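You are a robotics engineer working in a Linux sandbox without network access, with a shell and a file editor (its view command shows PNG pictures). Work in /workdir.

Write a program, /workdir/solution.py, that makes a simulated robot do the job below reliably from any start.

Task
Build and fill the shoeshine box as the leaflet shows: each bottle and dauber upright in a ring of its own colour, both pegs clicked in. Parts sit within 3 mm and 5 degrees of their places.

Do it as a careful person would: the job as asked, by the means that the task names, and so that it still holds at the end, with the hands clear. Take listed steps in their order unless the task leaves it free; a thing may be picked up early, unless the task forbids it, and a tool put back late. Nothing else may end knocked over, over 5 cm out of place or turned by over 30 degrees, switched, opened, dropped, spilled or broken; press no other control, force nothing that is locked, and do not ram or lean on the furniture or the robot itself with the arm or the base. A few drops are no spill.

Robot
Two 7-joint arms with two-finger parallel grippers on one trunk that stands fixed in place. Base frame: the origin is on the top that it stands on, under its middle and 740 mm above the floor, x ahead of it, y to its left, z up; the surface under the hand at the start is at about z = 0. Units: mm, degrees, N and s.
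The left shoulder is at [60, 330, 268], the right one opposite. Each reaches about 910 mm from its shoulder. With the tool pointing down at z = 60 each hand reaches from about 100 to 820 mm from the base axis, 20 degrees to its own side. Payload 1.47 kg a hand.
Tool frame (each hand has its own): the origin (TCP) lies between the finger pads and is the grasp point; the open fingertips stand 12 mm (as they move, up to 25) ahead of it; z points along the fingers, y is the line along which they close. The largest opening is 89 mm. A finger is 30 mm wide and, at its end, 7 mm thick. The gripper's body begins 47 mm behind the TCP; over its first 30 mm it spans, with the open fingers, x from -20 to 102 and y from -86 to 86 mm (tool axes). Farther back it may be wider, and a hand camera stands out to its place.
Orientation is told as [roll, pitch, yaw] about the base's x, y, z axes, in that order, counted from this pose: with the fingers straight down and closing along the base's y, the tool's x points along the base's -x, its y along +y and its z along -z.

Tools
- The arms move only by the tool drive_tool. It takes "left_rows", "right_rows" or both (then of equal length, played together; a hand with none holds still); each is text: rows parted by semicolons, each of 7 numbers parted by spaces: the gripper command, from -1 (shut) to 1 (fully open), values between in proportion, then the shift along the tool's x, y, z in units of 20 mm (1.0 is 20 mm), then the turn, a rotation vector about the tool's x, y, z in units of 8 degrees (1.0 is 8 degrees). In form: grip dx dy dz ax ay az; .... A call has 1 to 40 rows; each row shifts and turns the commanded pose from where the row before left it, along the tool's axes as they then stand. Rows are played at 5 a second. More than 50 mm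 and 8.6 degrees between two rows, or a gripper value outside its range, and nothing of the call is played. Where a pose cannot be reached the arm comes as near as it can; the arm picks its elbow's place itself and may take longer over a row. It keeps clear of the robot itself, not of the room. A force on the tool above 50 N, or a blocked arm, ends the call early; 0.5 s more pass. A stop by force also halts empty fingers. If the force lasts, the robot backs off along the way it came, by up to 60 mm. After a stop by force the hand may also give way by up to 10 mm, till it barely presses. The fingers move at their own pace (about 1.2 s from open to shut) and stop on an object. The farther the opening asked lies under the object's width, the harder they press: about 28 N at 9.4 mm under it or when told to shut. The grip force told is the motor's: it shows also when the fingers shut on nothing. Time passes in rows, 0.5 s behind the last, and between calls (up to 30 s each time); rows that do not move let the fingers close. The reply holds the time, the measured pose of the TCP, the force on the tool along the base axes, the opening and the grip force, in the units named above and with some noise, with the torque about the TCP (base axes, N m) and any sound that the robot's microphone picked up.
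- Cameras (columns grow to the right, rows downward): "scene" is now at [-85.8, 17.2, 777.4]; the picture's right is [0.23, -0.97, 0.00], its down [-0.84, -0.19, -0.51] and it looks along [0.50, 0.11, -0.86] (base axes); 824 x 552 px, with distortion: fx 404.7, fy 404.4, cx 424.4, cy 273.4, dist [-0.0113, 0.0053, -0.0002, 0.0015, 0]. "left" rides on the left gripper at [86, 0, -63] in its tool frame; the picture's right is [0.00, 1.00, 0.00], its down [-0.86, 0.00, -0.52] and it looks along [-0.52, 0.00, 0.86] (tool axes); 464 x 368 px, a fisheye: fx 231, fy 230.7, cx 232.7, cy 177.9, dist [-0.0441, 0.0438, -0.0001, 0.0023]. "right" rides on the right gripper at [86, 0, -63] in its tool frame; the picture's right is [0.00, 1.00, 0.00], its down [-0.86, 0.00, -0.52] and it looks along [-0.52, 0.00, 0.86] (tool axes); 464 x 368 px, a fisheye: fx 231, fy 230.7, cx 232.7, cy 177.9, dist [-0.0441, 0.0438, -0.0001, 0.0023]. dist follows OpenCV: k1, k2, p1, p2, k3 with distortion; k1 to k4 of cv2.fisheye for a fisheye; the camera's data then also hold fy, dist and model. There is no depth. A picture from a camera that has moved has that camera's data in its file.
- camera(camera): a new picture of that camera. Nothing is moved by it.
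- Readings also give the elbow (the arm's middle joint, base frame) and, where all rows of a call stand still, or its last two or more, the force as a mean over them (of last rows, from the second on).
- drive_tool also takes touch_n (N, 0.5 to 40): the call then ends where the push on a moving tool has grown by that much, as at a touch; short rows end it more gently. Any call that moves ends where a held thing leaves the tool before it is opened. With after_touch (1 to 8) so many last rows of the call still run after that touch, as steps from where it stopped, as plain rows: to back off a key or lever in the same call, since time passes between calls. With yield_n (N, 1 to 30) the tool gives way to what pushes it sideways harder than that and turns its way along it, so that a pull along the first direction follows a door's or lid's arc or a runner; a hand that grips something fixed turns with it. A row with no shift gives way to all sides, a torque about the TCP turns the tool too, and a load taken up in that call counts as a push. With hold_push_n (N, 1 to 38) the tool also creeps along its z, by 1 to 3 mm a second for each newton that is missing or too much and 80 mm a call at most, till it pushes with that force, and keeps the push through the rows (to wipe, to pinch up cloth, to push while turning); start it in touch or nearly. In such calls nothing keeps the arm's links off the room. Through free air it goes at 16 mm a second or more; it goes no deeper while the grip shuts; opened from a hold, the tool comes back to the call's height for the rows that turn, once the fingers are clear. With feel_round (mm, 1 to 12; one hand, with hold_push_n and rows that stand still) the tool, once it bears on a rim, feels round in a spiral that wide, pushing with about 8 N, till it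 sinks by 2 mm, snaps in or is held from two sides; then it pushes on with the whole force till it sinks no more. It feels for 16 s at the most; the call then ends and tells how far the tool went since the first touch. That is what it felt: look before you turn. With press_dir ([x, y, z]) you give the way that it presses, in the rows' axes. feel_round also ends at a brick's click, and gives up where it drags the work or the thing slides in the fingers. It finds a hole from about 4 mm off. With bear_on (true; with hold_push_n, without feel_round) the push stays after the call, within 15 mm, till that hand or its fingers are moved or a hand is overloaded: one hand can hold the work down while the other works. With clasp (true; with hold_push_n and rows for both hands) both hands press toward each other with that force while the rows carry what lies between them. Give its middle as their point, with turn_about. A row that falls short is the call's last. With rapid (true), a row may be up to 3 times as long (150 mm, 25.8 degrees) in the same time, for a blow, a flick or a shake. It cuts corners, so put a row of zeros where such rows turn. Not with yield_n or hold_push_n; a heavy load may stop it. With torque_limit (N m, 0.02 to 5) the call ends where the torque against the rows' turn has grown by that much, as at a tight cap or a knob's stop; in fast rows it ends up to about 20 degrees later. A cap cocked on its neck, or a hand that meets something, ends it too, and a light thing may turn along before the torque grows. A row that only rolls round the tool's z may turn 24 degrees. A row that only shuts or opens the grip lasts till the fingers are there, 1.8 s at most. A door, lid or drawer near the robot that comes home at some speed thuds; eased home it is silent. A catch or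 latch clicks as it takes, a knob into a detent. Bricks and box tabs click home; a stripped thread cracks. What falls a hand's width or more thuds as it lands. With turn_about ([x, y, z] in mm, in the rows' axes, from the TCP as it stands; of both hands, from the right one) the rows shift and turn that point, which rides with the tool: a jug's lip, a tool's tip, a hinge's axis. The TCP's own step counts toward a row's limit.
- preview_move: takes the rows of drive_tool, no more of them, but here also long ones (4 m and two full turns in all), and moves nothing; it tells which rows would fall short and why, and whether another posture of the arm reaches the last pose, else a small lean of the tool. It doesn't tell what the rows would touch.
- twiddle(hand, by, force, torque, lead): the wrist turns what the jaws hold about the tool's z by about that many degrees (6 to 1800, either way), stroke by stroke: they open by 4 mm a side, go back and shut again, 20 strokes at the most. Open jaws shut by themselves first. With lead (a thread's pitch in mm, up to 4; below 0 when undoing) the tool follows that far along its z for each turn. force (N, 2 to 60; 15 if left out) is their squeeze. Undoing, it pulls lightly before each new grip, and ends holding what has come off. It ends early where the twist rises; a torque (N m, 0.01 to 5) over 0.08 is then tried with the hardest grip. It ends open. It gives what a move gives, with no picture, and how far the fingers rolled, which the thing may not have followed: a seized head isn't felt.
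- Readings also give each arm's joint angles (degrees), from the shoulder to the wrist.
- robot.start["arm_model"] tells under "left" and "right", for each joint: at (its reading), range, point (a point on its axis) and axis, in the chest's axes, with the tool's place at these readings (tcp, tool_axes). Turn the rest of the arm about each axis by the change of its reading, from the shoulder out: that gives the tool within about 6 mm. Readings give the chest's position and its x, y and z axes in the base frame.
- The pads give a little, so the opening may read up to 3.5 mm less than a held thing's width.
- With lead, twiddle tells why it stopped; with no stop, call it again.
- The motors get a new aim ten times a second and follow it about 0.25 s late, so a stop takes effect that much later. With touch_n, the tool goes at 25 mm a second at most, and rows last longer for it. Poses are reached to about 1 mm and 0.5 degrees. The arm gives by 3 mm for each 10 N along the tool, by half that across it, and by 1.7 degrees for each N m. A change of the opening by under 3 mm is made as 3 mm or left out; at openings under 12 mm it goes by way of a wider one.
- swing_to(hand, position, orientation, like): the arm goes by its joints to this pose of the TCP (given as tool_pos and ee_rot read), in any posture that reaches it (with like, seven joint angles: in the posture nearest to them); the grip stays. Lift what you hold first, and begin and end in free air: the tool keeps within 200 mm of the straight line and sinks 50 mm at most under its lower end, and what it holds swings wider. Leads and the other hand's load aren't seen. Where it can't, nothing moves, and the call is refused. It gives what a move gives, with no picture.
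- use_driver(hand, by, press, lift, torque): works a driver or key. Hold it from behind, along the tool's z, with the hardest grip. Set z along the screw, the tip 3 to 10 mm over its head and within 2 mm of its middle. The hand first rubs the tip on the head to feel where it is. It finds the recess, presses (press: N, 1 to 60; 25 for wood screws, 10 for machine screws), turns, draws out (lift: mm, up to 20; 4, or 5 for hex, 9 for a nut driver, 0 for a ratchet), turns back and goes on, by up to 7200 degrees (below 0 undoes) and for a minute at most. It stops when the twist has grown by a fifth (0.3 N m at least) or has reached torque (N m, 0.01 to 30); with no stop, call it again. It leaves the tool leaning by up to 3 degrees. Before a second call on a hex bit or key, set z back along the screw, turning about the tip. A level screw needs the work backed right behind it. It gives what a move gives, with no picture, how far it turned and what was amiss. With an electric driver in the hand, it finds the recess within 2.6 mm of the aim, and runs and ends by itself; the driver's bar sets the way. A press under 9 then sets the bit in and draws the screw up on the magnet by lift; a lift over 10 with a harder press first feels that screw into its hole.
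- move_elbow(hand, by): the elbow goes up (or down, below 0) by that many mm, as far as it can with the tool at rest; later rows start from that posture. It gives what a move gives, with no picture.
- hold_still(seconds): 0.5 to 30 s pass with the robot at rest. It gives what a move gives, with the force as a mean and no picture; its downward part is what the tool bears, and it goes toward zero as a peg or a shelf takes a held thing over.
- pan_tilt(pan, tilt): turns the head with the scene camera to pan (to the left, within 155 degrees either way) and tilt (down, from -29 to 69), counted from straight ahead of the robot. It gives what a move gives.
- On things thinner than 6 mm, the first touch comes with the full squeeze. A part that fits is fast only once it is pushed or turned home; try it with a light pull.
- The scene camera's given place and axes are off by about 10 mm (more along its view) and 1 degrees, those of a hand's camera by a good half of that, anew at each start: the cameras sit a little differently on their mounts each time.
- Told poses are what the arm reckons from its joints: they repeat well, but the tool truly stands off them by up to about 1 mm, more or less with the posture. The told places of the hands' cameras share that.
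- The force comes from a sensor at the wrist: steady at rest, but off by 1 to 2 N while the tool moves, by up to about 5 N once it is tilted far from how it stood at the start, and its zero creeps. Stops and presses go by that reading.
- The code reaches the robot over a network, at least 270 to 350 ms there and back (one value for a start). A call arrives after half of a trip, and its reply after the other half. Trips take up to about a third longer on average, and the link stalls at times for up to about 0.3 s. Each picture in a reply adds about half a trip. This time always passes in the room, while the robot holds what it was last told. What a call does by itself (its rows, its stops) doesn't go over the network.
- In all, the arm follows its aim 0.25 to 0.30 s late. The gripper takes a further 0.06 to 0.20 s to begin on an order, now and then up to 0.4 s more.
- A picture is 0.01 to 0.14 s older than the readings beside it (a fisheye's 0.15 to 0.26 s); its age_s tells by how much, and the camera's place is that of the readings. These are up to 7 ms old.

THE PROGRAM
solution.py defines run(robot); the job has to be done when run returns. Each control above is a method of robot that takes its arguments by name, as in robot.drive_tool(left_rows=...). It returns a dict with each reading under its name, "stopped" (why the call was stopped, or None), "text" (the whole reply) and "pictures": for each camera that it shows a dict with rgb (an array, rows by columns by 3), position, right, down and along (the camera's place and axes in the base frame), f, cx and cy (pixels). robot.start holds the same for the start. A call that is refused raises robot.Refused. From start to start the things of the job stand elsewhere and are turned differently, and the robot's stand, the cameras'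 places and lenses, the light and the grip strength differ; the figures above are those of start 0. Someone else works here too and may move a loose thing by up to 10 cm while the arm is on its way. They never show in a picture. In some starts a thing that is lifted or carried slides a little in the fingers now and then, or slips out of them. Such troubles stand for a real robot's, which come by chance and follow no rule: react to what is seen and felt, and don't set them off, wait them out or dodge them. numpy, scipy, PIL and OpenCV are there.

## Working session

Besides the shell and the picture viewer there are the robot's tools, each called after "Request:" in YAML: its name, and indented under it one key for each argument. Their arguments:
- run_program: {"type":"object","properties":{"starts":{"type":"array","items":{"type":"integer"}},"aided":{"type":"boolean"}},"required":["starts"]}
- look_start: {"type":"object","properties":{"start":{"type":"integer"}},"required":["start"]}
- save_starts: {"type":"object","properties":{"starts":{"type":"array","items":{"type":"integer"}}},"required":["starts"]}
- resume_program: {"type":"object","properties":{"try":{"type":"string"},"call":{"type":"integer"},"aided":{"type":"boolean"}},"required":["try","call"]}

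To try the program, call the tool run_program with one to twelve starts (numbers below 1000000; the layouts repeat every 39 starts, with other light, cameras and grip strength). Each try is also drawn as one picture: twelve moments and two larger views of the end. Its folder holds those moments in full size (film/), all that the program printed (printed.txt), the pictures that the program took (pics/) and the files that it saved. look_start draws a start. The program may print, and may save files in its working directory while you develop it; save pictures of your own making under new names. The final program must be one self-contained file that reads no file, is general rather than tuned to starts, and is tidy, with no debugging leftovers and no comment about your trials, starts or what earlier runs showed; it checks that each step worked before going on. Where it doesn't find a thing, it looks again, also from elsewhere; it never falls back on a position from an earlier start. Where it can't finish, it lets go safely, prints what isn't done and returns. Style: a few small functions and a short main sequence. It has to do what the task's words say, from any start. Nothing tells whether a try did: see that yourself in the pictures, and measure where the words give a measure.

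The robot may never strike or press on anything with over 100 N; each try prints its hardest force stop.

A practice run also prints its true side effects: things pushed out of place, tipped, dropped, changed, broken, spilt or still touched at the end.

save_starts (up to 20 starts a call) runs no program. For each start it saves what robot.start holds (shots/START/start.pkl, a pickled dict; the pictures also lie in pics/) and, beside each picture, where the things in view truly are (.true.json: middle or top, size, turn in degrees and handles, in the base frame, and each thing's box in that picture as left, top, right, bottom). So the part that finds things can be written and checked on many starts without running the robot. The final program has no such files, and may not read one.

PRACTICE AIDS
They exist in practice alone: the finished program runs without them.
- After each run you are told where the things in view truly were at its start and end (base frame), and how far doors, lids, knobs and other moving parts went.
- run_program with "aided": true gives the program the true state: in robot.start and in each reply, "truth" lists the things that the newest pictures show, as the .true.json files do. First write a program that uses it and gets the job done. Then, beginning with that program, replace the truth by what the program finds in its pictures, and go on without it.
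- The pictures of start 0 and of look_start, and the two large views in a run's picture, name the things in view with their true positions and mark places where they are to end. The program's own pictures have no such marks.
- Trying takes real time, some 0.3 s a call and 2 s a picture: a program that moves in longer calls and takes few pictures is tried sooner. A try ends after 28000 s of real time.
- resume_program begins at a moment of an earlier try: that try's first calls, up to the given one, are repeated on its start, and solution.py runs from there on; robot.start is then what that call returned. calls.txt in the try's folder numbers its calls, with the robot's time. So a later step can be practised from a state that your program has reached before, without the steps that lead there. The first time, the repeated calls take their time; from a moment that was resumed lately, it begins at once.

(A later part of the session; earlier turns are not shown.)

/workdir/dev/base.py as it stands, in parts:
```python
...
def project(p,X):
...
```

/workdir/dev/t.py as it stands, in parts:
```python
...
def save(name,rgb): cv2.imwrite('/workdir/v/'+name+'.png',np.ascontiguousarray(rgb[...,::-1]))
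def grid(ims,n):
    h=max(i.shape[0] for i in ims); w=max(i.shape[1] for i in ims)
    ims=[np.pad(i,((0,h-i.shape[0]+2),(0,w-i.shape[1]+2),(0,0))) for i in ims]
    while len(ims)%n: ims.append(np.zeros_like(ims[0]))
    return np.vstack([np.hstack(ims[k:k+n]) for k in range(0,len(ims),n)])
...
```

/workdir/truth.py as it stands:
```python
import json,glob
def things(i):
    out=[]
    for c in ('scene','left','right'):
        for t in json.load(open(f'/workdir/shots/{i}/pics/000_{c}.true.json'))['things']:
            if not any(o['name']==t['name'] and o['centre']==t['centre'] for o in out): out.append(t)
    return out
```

View /workdir/v/b.png

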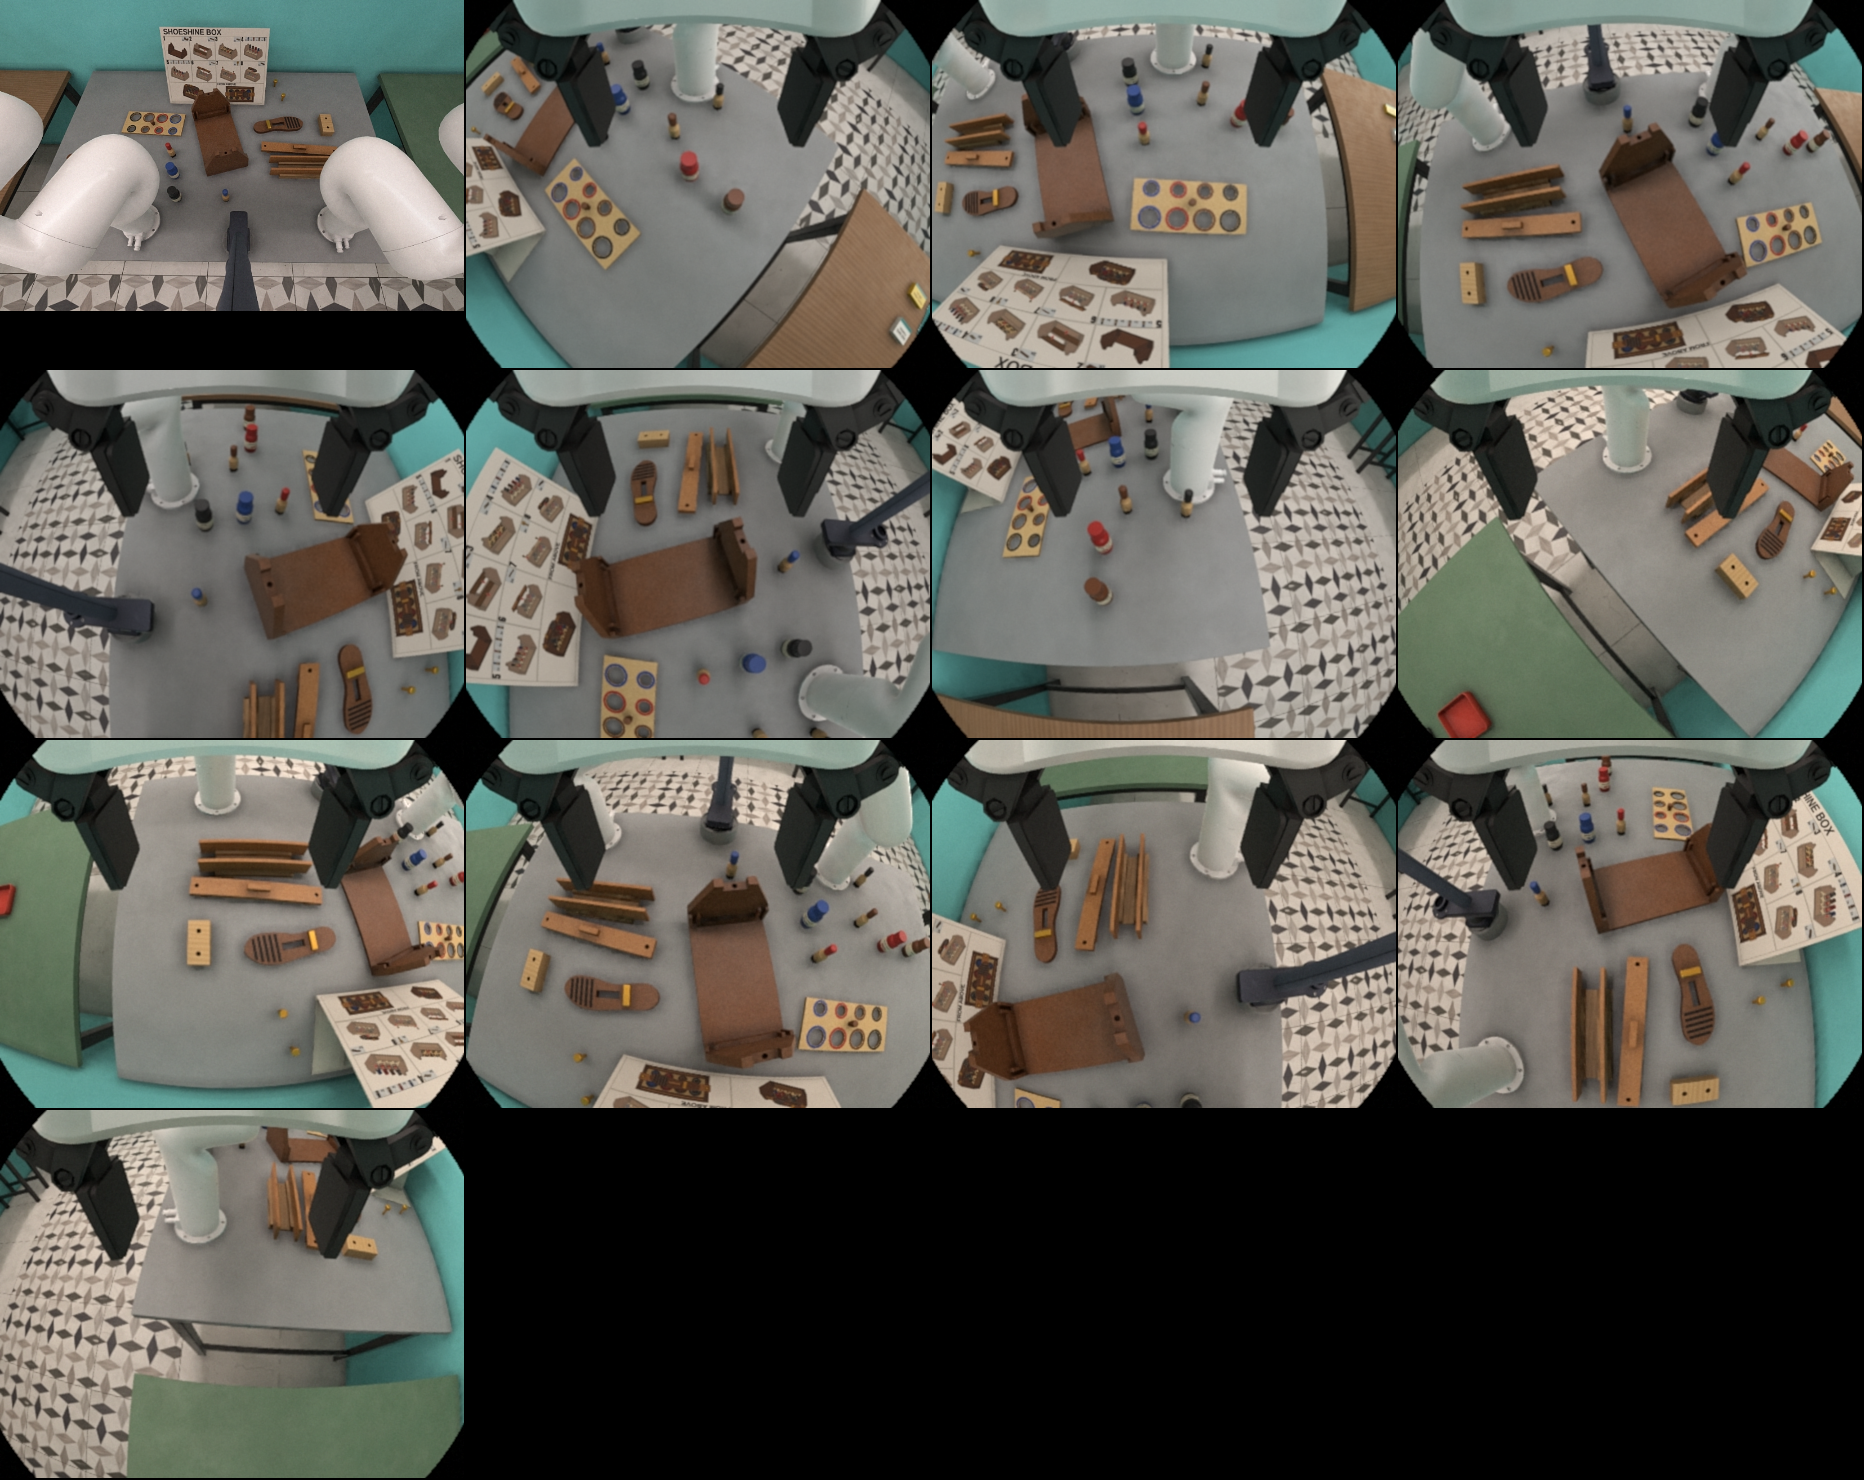

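Request:
run_program:
  starts: [2,7,11,12,14,16,18,21,22,32,34,36]
  aided: true

```text
start 2: the program ran to its end; ended at 50 s after 28 calls; force stops 0; side effects: none; picture: runs/011_start2/film.png
truly, at the start (base frame, mm): shoeshine frame middle [222.0, 41.0, 75.0], turned 6.0 degrees; side board middle [240.0, -340.0, 31.0], turned -90.0 degrees; side board middle [290.0, -340.0, 31.0], turned -90.0 degrees; cream bottle middle [262.0, 345.0, 44.0], turned -8.0 degrees; cream dauber middle [327.0, 400.0, 43.0], turned 104.0 degrees; cream bottle middle [262.0, 412.0, 44.0], turned -159.0 degrees; cream dauber middle [420.0, 168.0, 43.0], turned 95.0 degrees; cream bottle middle [354.0, 200.0, 44.0], turned -97.0 degrees; cream dauber middle [139.0, 413.0, 43.0], turned 142.0 degrees; cream bottle middle [197.0, 362.0, 44.0], turned -108.0 degrees; cream dauber middle [127.0, 185.0, 43.0], turned -20.0 degrees; hole plate middle [535.0, 308.0, 16.0], turned 26.0 degrees; top bar middle [376.0, -367.0, 19.0], turned -88.0 degrees; footrest middle [460.0, -259.0, 14.0], turned -92.0 degrees; lock peg middle [543.0, -492.0, 21.0], turned -32.0 degrees; lock peg middle [485.0, -539.0, 21.0], turned 35.0 degrees
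truly, at the end (base frame, mm): shoeshine frame middle [222.0, 41.0, 75.0], turned 6.0 degrees; side board middle [240.0, -340.0, 31.0], turned -90.0 degrees; side board middle [290.0, -340.0, 31.0], turned -90.0 degrees; cream bottle middle [262.0, 345.0, 44.0], turned -8.0 degrees; cream dauber middle [327.0, 400.0, 43.0], turned 104.0 degrees; cream bottle middle [262.0, 412.0, 44.0], turned -159.0 degrees; cream dauber middle [420.0, 168.0, 43.0], turned 95.0 degrees; cream bottle middle [354.0, 200.0, 44.0], turned -97.0 degrees; cream dauber middle [139.0, 413.0, 43.0], turned 142.0 degrees; cream bottle middle [197.0, 362.0, 44.0], turned -108.0 degrees; cream dauber middle [127.0, 185.0, 43.0], turned -20.0 degrees; hole plate middle [535.0, 308.0, 16.0], turned 26.0 degrees; top bar middle [376.0, -367.0, 19.0], turned -88.0 degrees; footrest middle [460.0, -259.0, 14.0], turned -92.0 degrees; lock peg middle [543.0, -492.0, 21.0], turned -32.0 degrees; lock peg middle [485.0, -539.0, 21.0], turned 35.0 degrees
left (330, 130, 380, 90, -10) [ 42. -21.   0. 112.  -7.  96. 132.] [38.9, -21.0, 2.6, 112.1, -6.8, 95.5, 130.8] None
right (330, 130, 380, 90, -10) [ 42. -21.   0. 112.  -7.  96. 132.] [38.7, -21.1, 2.6, 112.1, -6.4, 95.4, 130.8] None
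t 49.8

start 7: the program ran to its end; ended at 48 s after 28 calls; force stops 0; side effects: none; picture: runs/011_start7/film.png
truly, at the start (base frame, mm): shoeshine frame middle [321.0, 45.0, 75.0], turned -5.0 degrees; side board middle [190.0, -290.0, 31.0], turned -90.0 degrees; side board middle [240.0, -290.0, 31.0], turned -90.0 degrees; cream bottle middle [228.0, 499.0, 44.0], turned -172.0 degrees; cream dauber middle [94.0, -53.0, 43.0], turned -67.0 degrees; cream bottle middle [320.0, 437.0, 44.0], turned 5.0 degrees; cream dauber middle [167.0, 179.0, 43.0], turned 109.0 degrees; cream bottle middle [223.0, 308.0, 44.0], turned 78.0 degrees; cream dauber middle [43.0, 217.0, 43.0], turned -37.0 degrees; cream bottle middle [226.0, -99.0, 44.0], turned -136.0 degrees; cream dauber middle [200.0, 415.0, 43.0], turned -173.0 degrees; hole plate middle [430.0, 330.0, 16.0], turned -84.0 degrees; top bar middle [350.0, -276.0, 19.0], turned -114.0 degrees; footrest middle [584.0, -352.0, 14.0], turned 96.0 degrees; lock peg middle [353.0, -102.0, 21.0], turned -38.0 degrees; lock peg middle [384.0, -490.0, 21.0], turned 5.0 degrees
truly, at the end (base frame, mm): shoeshine frame middle [321.0, 45.0, 75.0], turned -5.0 degrees; side board middle [190.0, -290.0, 31.0], turned -90.0 degrees; side board middle [240.0, -290.0, 31.0], turned -90.0 degrees; cream bottle middle [228.0, 499.0, 44.0], turned -172.0 degrees; cream dauber middle [94.0, -53.0, 43.0], turned -67.0 degrees; cream bottle middle [320.0, 437.0, 44.0], turned 5.0 degrees; cream dauber middle [167.0, 179.0, 43.0], turned 109.0 degrees; cream bottle middle [223.0, 308.0, 44.0], turned 78.0 degrees; cream dauber middle [43.0, 217.0, 43.0], turned -37.0 degrees; cream bottle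 middle [226.0, -99.0, 44.0], turned -136.0 degrees; cream dauber middle [200.0, 415.0, 43.0], turned -173.0 degrees; hole plate middle [430.0, 330.0, 16.0], turned -84.0 degrees; top bar middle [350.0, -276.0, 19.0], turned -114.0 degrees; footrest middle [584.0, -352.0, 14.0], turned 96.0 degrees; lock peg middle [353.0, -102.0, 21.0], turned -38.0 degrees; lock peg middle [384.0, -490.0, 21.0], turned 5.0 degrees
left (330, 130, 380, 90, -10) [ 42. -21.   0. 112.  -7.  96. 132.] [39.0, -21.1, 2.3, 112.1, -6.5, 95.6, 130.7] None
right (330, 130, 380, 90, -10) [ 42. -21.   0. 112.  -7.  96. 132.] [39.0, -21.0, 2.4, 112.0, -6.7, 95.5, 130.8] None
t 47.9

start 11: the program ran to its end; ended at 51 s after 28 calls; force stops 0; side effects: none; picture: runs/011_start11/film.png
truly, at the start (base frame, mm): shoeshine frame middle [326.0, 29.0, 75.0], turned -3.0 degrees; side board middle [190.0, -290.0, 31.0], turned -90.0 degrees; side board middle [240.0, -290.0, 31.0], turned -90.0 degrees; cream bottle middle [243.0, 547.0, 44.0], turned -119.0 degrees; cream dauber middle [85.0, 423.0, 43.0], turned 131.0 degrees; cream bottle middle [314.0, 178.0, 44.0], turned 22.0 degrees; cream dauber middle [401.0, 440.0, 43.0], turned 155.0 degrees; cream bottle middle [249.0, 356.0, 44.0], turned 92.0 degrees; cream dauber middle [102.0, 119.0, 43.0], turned 6.0 degrees; cream bottle middle [67.0, 215.0, 44.0], turned -95.0 degrees; cream dauber middle [148.0, 445.0, 43.0], turned -134.0 degrees; hole plate middle [498.0, 336.0, 16.0], turned -179.0 degrees; top bar middle [314.0, -246.0, 19.0], turned -95.0 degrees; footrest middle [496.0, -265.0, 14.0], turned -166.0 degrees; lock peg middle [394.0, -477.0, 21.0], turned 74.0 degrees; lock peg middle [540.0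, -412.0, 21.0], turned 95.0 degrees
truly, at the end (base frame, mm): shoeshine frame middle [326.0, 29.0, 75.0], turned -3.0 degrees; side board middle [190.0, -290.0, 31.0], turned -90.0 degrees; side board middle [240.0, -290.0, 31.0], turned -90.0 degrees; cream bottle middle [243.0, 547.0, 44.0], turned -119.0 degrees; cream dauber middle [85.0, 423.0, 43.0], turned 131.0 degrees; cream bottle middle [314.0, 178.0, 44.0], turned 22.0 degrees; cream dauber middle [401.0, 440.0, 43.0], turned 155.0 degrees; cream bottle middle [249.0, 356.0, 44.0], turned 92.0 degrees; cream dauber middle [102.0, 119.0, 43.0], turned 6.0 degrees; cream bottle middle [67.0, 215.0, 44.0], turned -95.0 degrees; cream dauber middle [148.0, 445.0, 43.0], turned -134.0 degrees; hole plate middle [498.0, 336.0, 16.0], turned -179.0 degrees; top bar middle [314.0, -246.0, 19.0], turned -95.0 degrees; footrest middle [496.0, -265.0, 14.0], turned -166.0 degrees; lock peg middle [394.0, -477.0, 21.0], turned 74.0 degrees; lock peg middle [540.0, -412.0, 21.0], turned 95.0 degrees
left (330, 130, 380, 90, -10) [ 42. -21.   0. 112.  -7.  96. 132.] [38.9, -21.0, 2.4, 112.0, -6.5, 95.5, 130.9] None
right (330, 130, 380, 90, -10) [ 42. -21.   0. 112.  -7.  96. 132.] [38.6, -20.8, 2.8, 111.9, -6.6, 95.7, 131.0] None
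t 50.6

start 12: the program ran to its end; ended at 52 s after 28 calls; force stops 0; side effects: none; picture: runs/011_start12/film.png
truly, at the start (base frame, mm): shoeshine frame middle [365.0, 28.0, 75.0], turned 99.0 degrees; side board middle [190.0, -340.0, 31.0], turned -90.0 degrees; side board middle [240.0, -340.0, 31.0], turned -90.0 degrees; cream bottle middle [217.0, 350.0, 44.0], turned -113.0 degrees; cream dauber middle [163.0, 19.0, 43.0], turned -105.0 degrees; cream bottle middle [165.0, 343.0, 44.0], turned 70.0 degrees; cream dauber middle [256.0, 253.0, 43.0], turned 36.0 degrees; cream bottle middle [197.0, 443.0, 44.0], turned -40.0 degrees; cream dauber middle [69.0, 167.0, 43.0], turned 113.0 degrees; cream bottle middle [80.0, 76.0, 44.0], turned 9.0 degrees; cream dauber middle [318.0, 446.0, 43.0], turned 95.0 degrees; hole plate middle [458.0, 316.0, 16.0], turned -157.0 degrees; top bar middle [300.0, -418.0, 19.0], turned -93.0 degrees; footrest middle [476.0, -295.0, 14.0], turned 180.0 degrees; lock peg middle [427.0, -381.0, 21.0], turned 83.0 degrees; lock peg middle [627.0, -339.0, 21.0], turned 114.0 degrees
truly, at the end (base frame, mm): shoeshine frame middle [365.0, 28.0, 75.0], turned 99.0 degrees; side board middle [190.0, -340.0, 31.0], turned -90.0 degrees; side board middle [240.0, -340.0, 31.0], turned -90.0 degrees; cream bottle middle [217.0, 350.0, 44.0], turned -113.0 degrees; cream dauber middle [163.0, 19.0, 43.0], turned -105.0 degrees; cream bottle middle [165.0, 343.0, 44.0], turned 70.0 degrees; cream dauber middle [256.0, 253.0, 43.0], turned 36.0 degrees; cream bottle middle [197.0, 443.0, 44.0], turned -40.0 degrees; cream dauber middle [69.0, 167.0, 43.0], turned 113.0 degrees; cream bottle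 middle [80.0, 76.0, 44.0], turned 9.0 degrees; cream dauber middle [318.0, 446.0, 43.0], turned 95.0 degrees; hole plate middle [458.0, 316.0, 16.0], turned -157.0 degrees; top bar middle [300.0, -418.0, 19.0], turned -93.0 degrees; footrest middle [476.0, -295.0, 14.0], turned 180.0 degrees; lock peg middle [427.0, -381.0, 21.0], turned 83.0 degrees; lock peg middle [627.0, -339.0, 21.0], turned 114.0 degrees
left (330, 130, 380, 90, -10) [ 42. -21.   0. 112.  -7.  96. 132.] [38.2, -20.9, 3.1, 111.9, -6.5, 95.6, 130.8] None
right (330, 130, 380, 90, -10) [ 42. -21.   0. 112.  -7.  96. 132.] [38.6, -21.2, 2.6, 112.2, -6.5, 95.4, 130.8] None
t 51.0

start 14: the program ran to its end; ended at 52 s after 28 calls; force stops 0; side effects: none; picture: runs/011_start14/film.png
truly, at the start (base frame, mm): shoeshine frame middle [290.0, 115.0, 75.0], turned -88.0 degrees; side board middle [190.0, -190.0, 31.0], turned -90.0 degrees; side board middle [240.0, -190.0, 31.0], turned -90.0 degrees; cream bottle middle [251.0, 432.0, 44.0], turned -79.0 degrees; cream dauber middle [106.0, 215.0, 43.0], turned -128.0 degrees; cream bottle middle [132.0, 38.0, 44.0], turned -121.0 degrees; cream dauber middle [253.0, 532.0, 43.0], turned 64.0 degrees; cream bottle middle [19.0, 555.0, 44.0], turned 5.0 degrees; cream dauber middle [201.0, 517.0, 43.0], turned -77.0 degrees; cream bottle middle [425.0, 34.0, 44.0], turned 172.0 degrees; cream dauber middle [124.0, 477.0, 43.0], turned 150.0 degrees; hole plate middle [390.0, 436.0, 16.0], turned -94.0 degrees; top bar middle [319.0, -196.0, 19.0], turned -91.0 degrees; footrest middle [469.0, -175.0, 14.0], turned -17.0 degrees; lock peg middle [269.0, -170.0, 21.0], turned -79.0 degrees; lock peg middle [417.0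, -444.0, 21.0], turned -73.0 degrees
truly, at the end (base frame, mm): shoeshine frame middle [290.0, 115.0, 75.0], turned -88.0 degrees; side board middle [190.0, -190.0, 31.0], turned -90.0 degrees; side board middle [240.0, -190.0, 31.0], turned -90.0 degrees; cream bottle middle [251.0, 432.0, 44.0], turned -79.0 degrees; cream dauber middle [106.0, 215.0, 43.0], turned -128.0 degrees; cream bottle middle [132.0, 38.0, 44.0], turned -121.0 degrees; cream dauber middle [253.0, 532.0, 43.0], turned 64.0 degrees; cream bottle middle [19.0, 555.0, 44.0], turned 5.0 degrees; cream dauber middle [201.0, 517.0, 43.0], turned -77.0 degrees; cream bottle middle [425.0, 34.0, 44.0], turned 172.0 degrees; cream dauber middle [124.0, 477.0, 43.0], turned 150.0 degrees; hole plate middle [390.0, 436.0, 16.0], turned -94.0 degrees; top bar middle [319.0, -196.0, 19.0], turned -91.0 degrees; footrest middle [469.0, -175.0, 14.0], turned -17.0 degrees; lock peg middle [269.0, -170.0, 21.0], turned -79.0 degrees; lock peg middle [417.0, -444.0, 21.0], turned -73.0 degrees
left (330, 130, 380, 90, -10) [ 42. -21.   0. 112.  -7.  96. 132.] [38.2, -20.9, 3.0, 111.8, -6.4, 95.7, 130.8] None
right (400, 0, 380, -10, -10) [ 47.  -7.   0. 102.  -6.  77.  38.] [44.0, -7.2, 2.8, 102.2, -6.0, 77.1, 37.8] None
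right (330, 130, 380, 90, -10) [ 42. -21.   0. 112.  -7.  96. 132.] [39.0, -21.0, 2.5, 111.9, -6.8, 95.8, 130.9] None
t 51.0

start 16: the program ran to its end; ended at 50 s after 28 calls; force stops 0; side effects: none; picture: runs/011_start16/film.png
truly, at the start (base frame, mm): shoeshine frame middle [229.0, 73.0, 75.0], turned -95.0 degrees; side board middle [240.0, -290.0, 31.0], turned -90.0 degrees; side board middle [290.0, -290.0, 31.0], turned -90.0 degrees; cream bottle middle [245.0, 561.0, 44.0], turned 162.0 degrees; cream dauber middle [108.0, 409.0, 43.0], turned 65.0 degrees; cream bottle middle [365.0, 86.0, 44.0], turned -87.0 degrees; cream dauber middle [231.0, 315.0, 43.0], turned -173.0 degrees; cream bottle middle [247.0, 431.0, 44.0], turned 71.0 degrees; cream dauber middle [497.0, 20.0, 43.0], turned 137.0 degrees; cream bottle middle [169.0, 291.0, 44.0], turned -9.0 degrees; cream dauber middle [457.0, 142.0, 43.0], turned 118.0 degrees; hole plate middle [430.0, 339.0, 16.0], turned -77.0 degrees; top bar middle [367.0, -322.0, 19.0], turned -97.0 degrees; footrest middle [465.0, -152.0, 14.0], turned 88.0 degrees; lock peg middle [593.0, -250.0, 21.0], turned -114.0 degrees; lock peg middle [512.0, -302.0, 21.0], turned -144.0 degrees
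truly, at the end (base frame, mm): shoeshine frame middle [229.0, 73.0, 75.0], turned -95.0 degrees; side board middle [240.0, -290.0, 31.0], turned -90.0 degrees; side board middle [290.0, -290.0, 31.0], turned -90.0 degrees; cream bottle middle [245.0, 561.0, 44.0], turned 162.0 degrees; cream dauber middle [108.0, 409.0, 43.0], turned 65.0 degrees; cream bottle middle [365.0, 86.0, 44.0], turned -87.0 degrees; cream dauber middle [231.0, 315.0, 43.0], turned -173.0 degrees; cream bottle middle [247.0, 431.0, 44.0], turned 71.0 degrees; cream dauber middle [497.0, 20.0, 43.0], turned 137.0 degrees; cream bottle middle [169.0, 291.0, 44.0], turned -9.0 degrees; cream dauber middle [457.0, 142.0, 43.0], turned 118.0 degrees; hole plate middle [430.0, 339.0, 16.0], turned -77.0 degrees; top bar middle [367.0, -322.0, 19.0], turned -97.0 degrees; footrest middle [465.0, -152.0, 14.0], turned 88.0 degrees; lock peg middle [593.0, -250.0, 21.0], turned -114.0 degrees; lock peg middle [512.0, -302.0, 21.0], turned -144.0 degrees
left (400, 0, 380, -10, -10) [ 47.  -7.   0. 102.  -6.  77.  38.] [43.8, -7.1, 3.0, 102.1, -5.8, 77.3, 37.7] None
left (330, 130, 380, 90, -10) [ 42. -21.   0. 112.  -7.  96. 132.] [38.7, -20.9, 2.6, 111.8, -6.6, 95.8, 130.8] None
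t 48.9

start 18: the program ran to its end; ended at 51 s after 28 calls; force stops 0; side effects: none; picture: runs/011_start18/film.png
truly, at the start (base frame, mm): shoeshine frame middle [325.0, 180.0, 75.0], turned -90.0 degrees; side board middle [240.0, -140.0, 31.0], turned -90.0 degrees; side board middle [290.0, -140.0, 31.0], turned -90.0 degrees; cream bottle middle [67.0, 539.0, 44.0], turned -148.0 degrees; cream dauber middle [203.0, 310.0, 43.0], turned -116.0 degrees; cream bottle middle [147.0, 130.0, 44.0], turned -162.0 degrees; cream dauber middle [308.0, 430.0, 43.0], turned 123.0 degrees; cream bottle middle [234.0, 689.0, 44.0], turned -108.0 degrees; cream dauber middle [425.0, 693.0, 43.0], turned -58.0 degrees; cream bottle middle [228.0, 364.0, 44.0], turned 11.0 degrees; cream dauber middle [245.0, 414.0, 43.0], turned -94.0 degrees; hole plate middle [414.0, 485.0, 16.0], turned -96.0 degrees; top bar middle [363.0, -159.0, 19.0], turned -91.0 degrees; footrest middle [451.0, -124.0, 14.0], turned -94.0 degrees; lock peg middle [570.0, -88.0, 21.0], turned 69.0 degrees; lock peg middle [471.0, -349.0, 21.0], turned 180.0 degrees
truly, at the end (base frame, mm): shoeshine frame middle [325.0, 180.0, 75.0], turned -90.0 degrees; side board middle [240.0, -140.0, 31.0], turned -90.0 degrees; side board middle [290.0, -140.0, 31.0], turned -90.0 degrees; cream bottle middle [67.0, 539.0, 44.0], turned -148.0 degrees; cream dauber middle [203.0, 310.0, 43.0], turned -116.0 degrees; cream bottle middle [147.0, 130.0, 44.0], turned -162.0 degrees; cream dauber middle [308.0, 430.0, 43.0], turned 123.0 degrees; cream bottle middle [234.0, 689.0, 44.0], turned -108.0 degrees; cream dauber middle [425.0, 693.0, 43.0], turned -58.0 degrees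; cream bottle middle [228.0, 364.0, 44.0], turned 11.0 degrees; cream dauber middle [245.0, 414.0, 43.0], turned -94.0 degrees; hole plate middle [414.0, 485.0, 16.0], turned -96.0 degrees; top bar middle [363.0, -159.0, 19.0], turned -91.0 degrees; footrest middle [451.0, -124.0, 14.0], turned -94.0 degrees; lock peg middle [570.0, -88.0, 21.0], turned 69.0 degrees; lock peg middle [471.0, -349.0, 21.0], turned 180.0 degrees
left (330, 130, 380, 90, -10) [ 42. -21.   0. 112.  -7.  96. 132.] [39.0, -21.0, 2.3, 112.0, -6.5, 95.5, 130.7] None
right (330, 130, 380, 90, -10) [ 42. -21.   0. 112.  -7.  96. 132.] [37.6, -21.0, 3.5, 112.0, -6.3, 95.5, 130.5] None
t 50.7

start 21: the program ran to its end; ended at 51 s after 28 calls; force stops 0; side effects: none; picture: runs/011_start21/film.png
truly, at the start (base frame, mm): shoeshine frame middle [263.0, -34.0, 75.0], turned -79.0 degrees; side board middle [190.0, -340.0, 31.0], turned -90.0 degrees; side board middle [240.0, -340.0, 31.0], turned -90.0 degrees; cream bottle middle [181.0, 195.0, 44.0], turned 177.0 degrees; cream dauber middle [185.0, 251.0, 43.0], turned 117.0 degrees; cream bottle middle [288.0, 214.0, 44.0], turned -24.0 degrees; cream dauber middle [118.0, 225.0, 43.0], turned 143.0 degrees; cream bottle middle [211.0, 484.0, 44.0], turned 159.0 degrees; cream dauber middle [107.0, -147.0, 43.0], turned 39.0 degrees; cream bottle middle [89.0, 39.0, 44.0], turned -111.0 degrees; cream dauber middle [271.0, 154.0, 43.0], turned 25.0 degrees; hole plate middle [463.0, 333.0, 16.0], turned -96.0 degrees; top bar middle [316.0, -394.0, 19.0], turned -83.0 degrees; footrest middle [431.0, -279.0, 14.0], turned -93.0 degrees; lock peg middle [525.0, -387.0, 21.0], turned 110.0 degrees; lock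 peg middle [612.0, -321.0, 21.0], turned -162.0 degrees
truly, at the end (base frame, mm): shoeshine frame middle [263.0, -34.0, 75.0], turned -79.0 degrees; side board middle [190.0, -340.0, 31.0], turned -90.0 degrees; side board middle [240.0, -340.0, 31.0], turned -90.0 degrees; cream bottle middle [181.0, 195.0, 44.0], turned 177.0 degrees; cream dauber middle [185.0, 251.0, 43.0], turned 117.0 degrees; cream bottle middle [288.0, 214.0, 44.0], turned -24.0 degrees; cream dauber middle [118.0, 225.0, 43.0], turned 143.0 degrees; cream bottle middle [211.0, 484.0, 44.0], turned 159.0 degrees; cream dauber middle [107.0, -147.0, 43.0], turned 39.0 degrees; cream bottle middle [89.0, 39.0, 44.0], turned -111.0 degrees; cream dauber middle [271.0, 154.0, 43.0], turned 25.0 degrees; hole plate middle [463.0, 333.0, 16.0], turned -96.0 degrees; top bar middle [316.0, -394.0, 19.0], turned -83.0 degrees; footrest middle [431.0, -279.0, 14.0], turned -93.0 degrees; lock peg middle [525.0, -387.0, 21.0], turned 110.0 degrees; lock peg middle [612.0, -321.0, 21.0], turned -162.0 degrees
left (330, 130, 380, 90, -10) [ 42. -21.   0. 112.  -7.  96. 132.] [39.0, -21.2, 2.4, 112.1, -6.5, 95.5, 130.7] None
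right (330, 130, 380, 90, -10) [ 42. -21.   0. 112.  -7.  96. 132.] [38.4, -21.0, 2.8, 112.0, -6.5, 95.5, 131.0] None
t 50.0

start 22: the program ran to its end; ended at 49 s after 28 calls; force stops 0; side effects: none; picture: runs/011_start22/film.png
truly, at the start (base frame, mm): shoeshine frame middle [385.0, -215.0, 75.0], turned -46.0 degrees; side board middle [240.0, -540.0, 31.0], turned -90.0 degrees; side board middle [290.0, -540.0, 31.0], turned -90.0 degrees; cream bottle middle [297.0, 45.0, 44.0], turned -14.0 degrees; cream dauber middle [368.0, 145.0, 43.0], turned -47.0 degrees; cream bottle middle [114.0, -12.0, 44.0], turned 47.0 degrees; cream dauber middle [47.0, 218.0, 43.0], turned 29.0 degrees; cream bottle middle [106.0, 147.0, 44.0], turned -130.0 degrees; cream dauber middle [180.0, -118.0, 43.0], turned 178.0 degrees; cream bottle middle [171.0, 90.0, 44.0], turned 119.0 degrees; cream dauber middle [103.0, -182.0, 43.0], turned 59.0 degrees; hole plate middle [519.0, 126.0, 16.0], turned -89.0 degrees; top bar middle [594.0, -693.0, 19.0], turned -123.0 degrees; footrest middle [431.0, -499.0, 14.0], turned 89.0 degrees; lock peg middle [321.0, -509.0, 21.0], turned -136.0 degrees; lock peg middle [364.0, -684.0, 21.0], turned 168.0 degrees
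truly, at the end (base frame, mm): shoeshine frame middle [385.0, -215.0, 75.0], turned -46.0 degrees; side board middle [240.0, -540.0, 31.0], turned -90.0 degrees; side board middle [290.0, -540.0, 31.0], turned -90.0 degrees; cream bottle middle [297.0, 45.0, 44.0], turned -14.0 degrees; cream dauber middle [368.0, 145.0, 43.0], turned -47.0 degrees; cream bottle middle [114.0, -12.0, 44.0], turned 47.0 degrees; cream dauber middle [47.0, 218.0, 43.0], turned 29.0 degrees; cream bottle middle [106.0, 147.0, 44.0], turned -130.0 degrees; cream dauber middle [180.0, -118.0, 43.0], turned 178.0 degrees; cream bottle middle [171.0, 90.0, 44.0], turned 119.0 degrees; cream dauber middle [103.0, -182.0, 43.0], turned 59.0 degrees; hole plate middle [519.0, 126.0, 16.0], turned -89.0 degrees; top bar middle [594.0, -693.0, 19.0], turned -123.0 degrees; footrest middle [431.0, -499.0, 14.0], turned 89.0 degrees; lock peg middle [321.0, -509.0, 21.0], turned -136.0 degrees; lock peg middle [364.0, -684.0, 21.0], turned 168.0 degrees
left (330, 130, 380, 90, -10) [ 42. -21.   0. 112.  -7.  96. 132.] [38.6, -20.8, 2.7, 111.9, -6.6, 95.7, 130.8] None
right (330, 130, 380, 90, -10) [ 42. -21.   0. 112.  -7.  96. 132.] [39.1, -21.0, 2.3, 112.0, -6.6, 95.6, 130.9] None
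t 48.1

start 32: the program ran to its end; ended at 50 s after 28 calls; force stops 0; side effects: none; picture: runs/011_start32/film.png
truly, at the start (base frame, mm): shoeshine frame middle [345.0, -209.0, 75.0], turned -91.0 degrees; side board middle [240.0, -540.0, 31.0], turned -90.0 degrees; side board middle [290.0, -540.0, 31.0], turned -90.0 degrees; cream bottle middle [241.0, -15.0, 44.0], turned 39.0 degrees; cream dauber middle [305.0, 9.0, 43.0], turned 56.0 degrees; cream bottle middle [156.0, -238.0, 44.0], turned -57.0 degrees; cream dauber middle [573.0, 36.0, 43.0], turned 78.0 degrees; cream bottle middle [80.0, 179.0, 44.0], turned 70.0 degrees; cream dauber middle [242.0, 193.0, 43.0], turned 89.0 degrees; cream bottle middle [164.0, 58.0, 44.0], turned 142.0 degrees; cream dauber middle [510.0, -123.0, 43.0], turned -43.0 degrees; hole plate middle [437.0, 85.0, 16.0], turned -89.0 degrees; top bar middle [378.0, -558.0, 19.0], turned -105.0 degrees; footrest middle [574.0, -565.0, 14.0], turned 161.0 degrees; lock peg middle [475.0, -421.0, 21.0], turned 40.0 degrees; lock peg middle [509.0, -686.0, 26.0], turned 156.0 degrees
truly, at the end (base frame, mm): shoeshine frame middle [345.0, -209.0, 75.0], turned -91.0 degrees; side board middle [240.0, -540.0, 31.0], turned -90.0 degrees; side board middle [290.0, -540.0, 31.0], turned -90.0 degrees; cream bottle middle [241.0, -15.0, 44.0], turned 39.0 degrees; cream dauber middle [305.0, 9.0, 43.0], turned 56.0 degrees; cream bottle middle [156.0, -238.0, 44.0], turned -57.0 degrees; cream dauber middle [573.0, 36.0, 43.0], turned 78.0 degrees; cream bottle middle [80.0, 179.0, 44.0], turned 70.0 degrees; cream dauber middle [242.0, 193.0, 43.0], turned 89.0 degrees; cream bottle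 middle [164.0, 58.0, 44.0], turned 142.0 degrees; cream dauber middle [510.0, -123.0, 43.0], turned -43.0 degrees; hole plate middle [437.0, 85.0, 16.0], turned -89.0 degrees; top bar middle [378.0, -558.0, 19.0], turned -105.0 degrees; footrest middle [574.0, -565.0, 14.0], turned 161.0 degrees; lock peg middle [475.0, -421.0, 21.0], turned 40.0 degrees; lock peg middle [509.0, -686.0, 26.0], turned 156.0 degrees
left (150, 620, 360, 85, -10) [-71. -42.   0. 133.  -2.  79.  14.] [-67.9, -42.0, -2.0, 133.3, -3.9, 79.1, 15.8] None
left (330, 130, 380, 90, -10) [ 42. -21.   0. 112.  -7.  96. 132.] [39.1, -20.9, 2.2, 111.9, -6.5, 95.7, 131.0] None
right (400, 0, 380, -10, -10) [ 47.  -7.   0. 102.  -6.  77.  38.] [43.7, -7.2, 2.9, 102.1, -5.8, 77.1, 37.6] None
t 49.6

start 34: the program ran to its end; ended at 51 s after 28 calls; force stops 0; side effects: none; picture: runs/011_start34/film.png
truly, at the start (base frame, mm): shoeshine frame middle [183.0, -118.0, 75.0], turned 79.0 degrees; side board middle [240.0, -440.0, 31.0], turned -90.0 degrees; side board middle [290.0, -440.0, 31.0], turned -90.0 degrees; cream bottle middle [57.0, 182.0, 44.0], turned 81.0 degrees; cream dauber middle [209.0, 173.0, 43.0], turned 20.0 degrees; cream bottle middle [270.0, 98.0, 44.0], turned -10.0 degrees; cream dauber middle [333.0, 143.0, 43.0], turned -19.0 degrees; cream bottle middle [420.0, 303.0, 44.0], turned -34.0 degrees; cream dauber middle [235.0, 364.0, 43.0], turned -172.0 degrees; cream bottle middle [345.0, 248.0, 44.0], turned 19.0 degrees; cream dauber middle [391.0, -52.0, 43.0], turned 156.0 degrees; hole plate middle [562.0, 244.0, 16.0], turned -68.0 degrees; top bar middle [335.0, -406.0, 19.0], turned -90.0 degrees; footrest middle [440.0, -209.0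, 14.0], turned -88.0 degrees; lock peg middle [173.0, -441.0, 21.0], turned -102.0 degrees; lock peg middle [467.0, -428.0, 21.0], turned 174.0 degrees
truly, at the end (base frame, mm): shoeshine frame middle [183.0, -118.0, 75.0], turned 79.0 degrees; side board middle [240.0, -440.0, 31.0], turned -90.0 degrees; side board middle [290.0, -440.0, 31.0], turned -90.0 degrees; cream bottle middle [57.0, 182.0, 44.0], turned 81.0 degrees; cream dauber middle [209.0, 173.0, 43.0], turned 20.0 degrees; cream bottle middle [270.0, 98.0, 44.0], turned -10.0 degrees; cream dauber middle [333.0, 143.0, 43.0], turned -19.0 degrees; cream bottle middle [420.0, 303.0, 44.0], turned -34.0 degrees; cream dauber middle [235.0, 364.0, 43.0], turned -172.0 degrees; cream bottle middle [345.0, 248.0, 44.0], turned 19.0 degrees; cream dauber middle [391.0, -52.0, 43.0], turned 156.0 degrees; hole plate middle [562.0, 244.0, 16.0], turned -68.0 degrees; top bar middle [335.0, -406.0, 19.0], turned -90.0 degrees; footrest middle [440.0, -209.0, 14.0], turned -88.0 degrees; lock peg middle [173.0, -441.0, 21.0], turned -102.0 degrees; lock peg middle [467.0, -428.0, 21.0], turned 174.0 degrees
left (330, 130, 380, 90, -10) [ 42. -21.   0. 112.  -7.  96. 132.] [38.9, -21.0, 2.5, 112.0, -6.6, 95.5, 130.8] None
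right (400, 0, 380, -10, -10) [ 47.  -7.   0. 102.  -6.  77.  38.] [44.0, -7.4, 2.7, 102.6, -5.9, 76.7, 37.8] None
right (330, 130, 380, 90, -10) [ 42. -21.   0. 112.  -7.  96. 132.] [38.8, -21.1, 2.6, 112.1, -6.7, 95.5, 130.8] None
t 50.3

start 36: the program ran to its end; ended at 52 s after 28 calls; force stops 0; side effects: none; picture: runs/011_start36/film.png
truly, at the start (base frame, mm): shoeshine frame middle [294.0, -80.0, 75.0], turned -93.0 degrees; side board middle [190.0, -390.0, 31.0], turned -90.0 degrees; side board middle [240.0, -390.0, 31.0], turned -90.0 degrees; cream bottle middle [429.0, 84.0, 44.0], turned 178.0 degrees; cream dauber middle [85.0, 158.0, 43.0], turned 92.0 degrees; cream bottle middle [20.0, 103.0, 44.0], turned -129.0 degrees; cream dauber middle [236.0, 146.0, 43.0], turned 43.0 degrees; cream bottle middle [253.0, 230.0, 44.0], turned 69.0 degrees; cream dauber middle [165.0, -161.0, 43.0], turned 42.0 degrees; cream bottle middle [455.0, -125.0, 44.0], turned 30.0 degrees; cream dauber middle [112.0, 29.0, 43.0], turned -60.0 degrees; hole plate middle [539.0, 235.0, 16.0], turned -175.0 degrees; top bar middle [292.0, -442.0, 19.0], turned -92.0 degrees; footrest middle [436.0, -298.0, 14.0], turned 91.0 degrees; lock peg middle [63.0, -452.0, 21.0], turned -103.0 degrees; lock peg middle [474.0, -561.0, 21.0], turned 1.0 degrees
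truly, at the end (base frame, mm): shoeshine frame middle [294.0, -80.0, 75.0], turned -93.0 degrees; side board middle [190.0, -390.0, 31.0], turned -90.0 degrees; side board middle [240.0, -390.0, 31.0], turned -90.0 degrees; cream bottle middle [429.0, 84.0, 44.0], turned 178.0 degrees; cream dauber middle [85.0, 158.0, 43.0], turned 92.0 degrees; cream bottle middle [20.0, 103.0, 44.0], turned -129.0 degrees; cream dauber middle [236.0, 146.0, 43.0], turned 43.0 degrees; cream bottle middle [253.0, 230.0, 44.0], turned 69.0 degrees; cream dauber middle [165.0, -161.0, 43.0], turned 42.0 degrees; cream bottle middle [455.0, -125.0, 44.0], turned 30.0 degrees; cream dauber middle [112.0, 29.0, 43.0], turned -60.0 degrees; hole plate middle [539.0, 235.0, 16.0], turned -175.0 degrees; top bar middle [292.0, -442.0, 19.0], turned -92.0 degrees; footrest middle [436.0, -298.0, 14.0], turned 91.0 degrees; lock peg middle [63.0, -452.0, 21.0], turned -103.0 degrees; lock peg middle [474.0, -561.0, 21.0], turned 1.0 degrees
left (330, 130, 380, 90, -10) [ 42. -21.   0. 112.  -7.  96. 132.] [39.0, -21.2, 2.3, 112.2, -6.6, 95.4, 130.7] None
right (330, 130, 380, 90, -10) [ 42. -21.   0. 112.  -7.  96. 132.] [38.7, -21.0, 2.8, 112.0, -6.9, 95.5, 131.0] None
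t 51.1
```

```bash
cd /workdir
cat > dev/s1.py <<'E'
from t import *
import glob
D=sorted(glob.glob('/workdir/runs/01[01]_start*/survey.pkl'))
for f in D:
    m,log=pickle.load(open(f,'rb')); s=''
    for c,p,r,t in log[:1]+log[1:7:2]+log[7::2]:
        x,y=np.meshgrid(np.arange(100,600,10.),np.arange(-450,450,10.)); uv=project(p,np.c_[x.ravel(),y.ravel(),0*x.ravel()]).astype(int)
        H,W=p['rgb'].shape[:2]; ok=(uv>=0).all(1)&(uv[:,0]<W)&(uv[:,1]<(H if c=='scene' else 210))
        s+=' %s%s'%(c[0],np.median(p['rgb'][uv[ok,1],uv[ok,0]],0).astype(int))
    print(f.split('/')[3],s)
ims=[]
for f in D[2:]:
    m,log=pickle.load(open(f,'rb')); ims.append(log[3][1]['rgb'][::-1,::-1])
save('b',grid(ims,4))
E
cd dev && python3 s1.py
```

```text
010_start0  s[104  97  93] l[119 117 102] l[116 113 107] l[105 103  98] r[139 134 125] r[123 115 105] r[123 114 106]
010_start27  s[125 111  96] l[140 127 112] l[124 111 101] l[136 123 112] r[125 110  97] r[125 117 106] r[123 111 101]
011_start11  s[114 102  93] l[148 134 109] l[128 109  93] l[136 120 104] r[131 127 114] r[142 132 120] r[125 113  96]
011_start12  s[100  88  82] l[131 126 117] l[124 109 104] l[125 118 113] r[112 102  95] r[111  98  93] r[113 101  97]
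011_start14  s[104  90  80] l[118 117 110] l[99 96 91] l[106 104 100] r[116 113 103] r[109 100  90] r[111 102  90]
011_start16  s[120 105  99] l[146 130 115] l[140 120 110] l[127 110 102] r[126 117 107] r[126 118 115] r[131 121 116]
011_start18  s[120 108  99] l[117 105  95] l[137 120 106] l[124 109 101] r[141 128 115] r[133 111  95] r[140 123 110]
011_start2  s[125 121 117] l[162 157 147] l[150 142 133] l[164 155 147] r[150 140 127] r[152 145 138] r[162 154 148]
011_start21  s[110  98  92] l[159 144 125] l[149 130 115] l[160 145 130] r[137 124 109] r[145 131 118] r[148 129 115]
011_start22  s[112  99  92] l[132 125 120] l[137 126 119] l[150 139 134] r[140 121 116] r[155 145 139] r[131 121 116]
011_start32  s[124 118 117] l[150 146 151] l[137 131 132] l[168 161 165] r[133 127 124] r[145 141 138] r[139 133 130]
011_start34  s[105 100 107] l[125 127 128] l[116 116 122] l[120 121 130] r[109 110 117] r[114 115 123] r[97 93 98]
011_start36  s[98 92 86] l[123 121 112] l[105  95  87] l[114 109 101] r[123 113 104] r[125 116 109] r[111  96  87]
011_start7  s[88 85 87] l[100  99  96] l[104  98  97] l[103 100 100] r[109 113 112] r[107 109 110] r[102 102 100]
```

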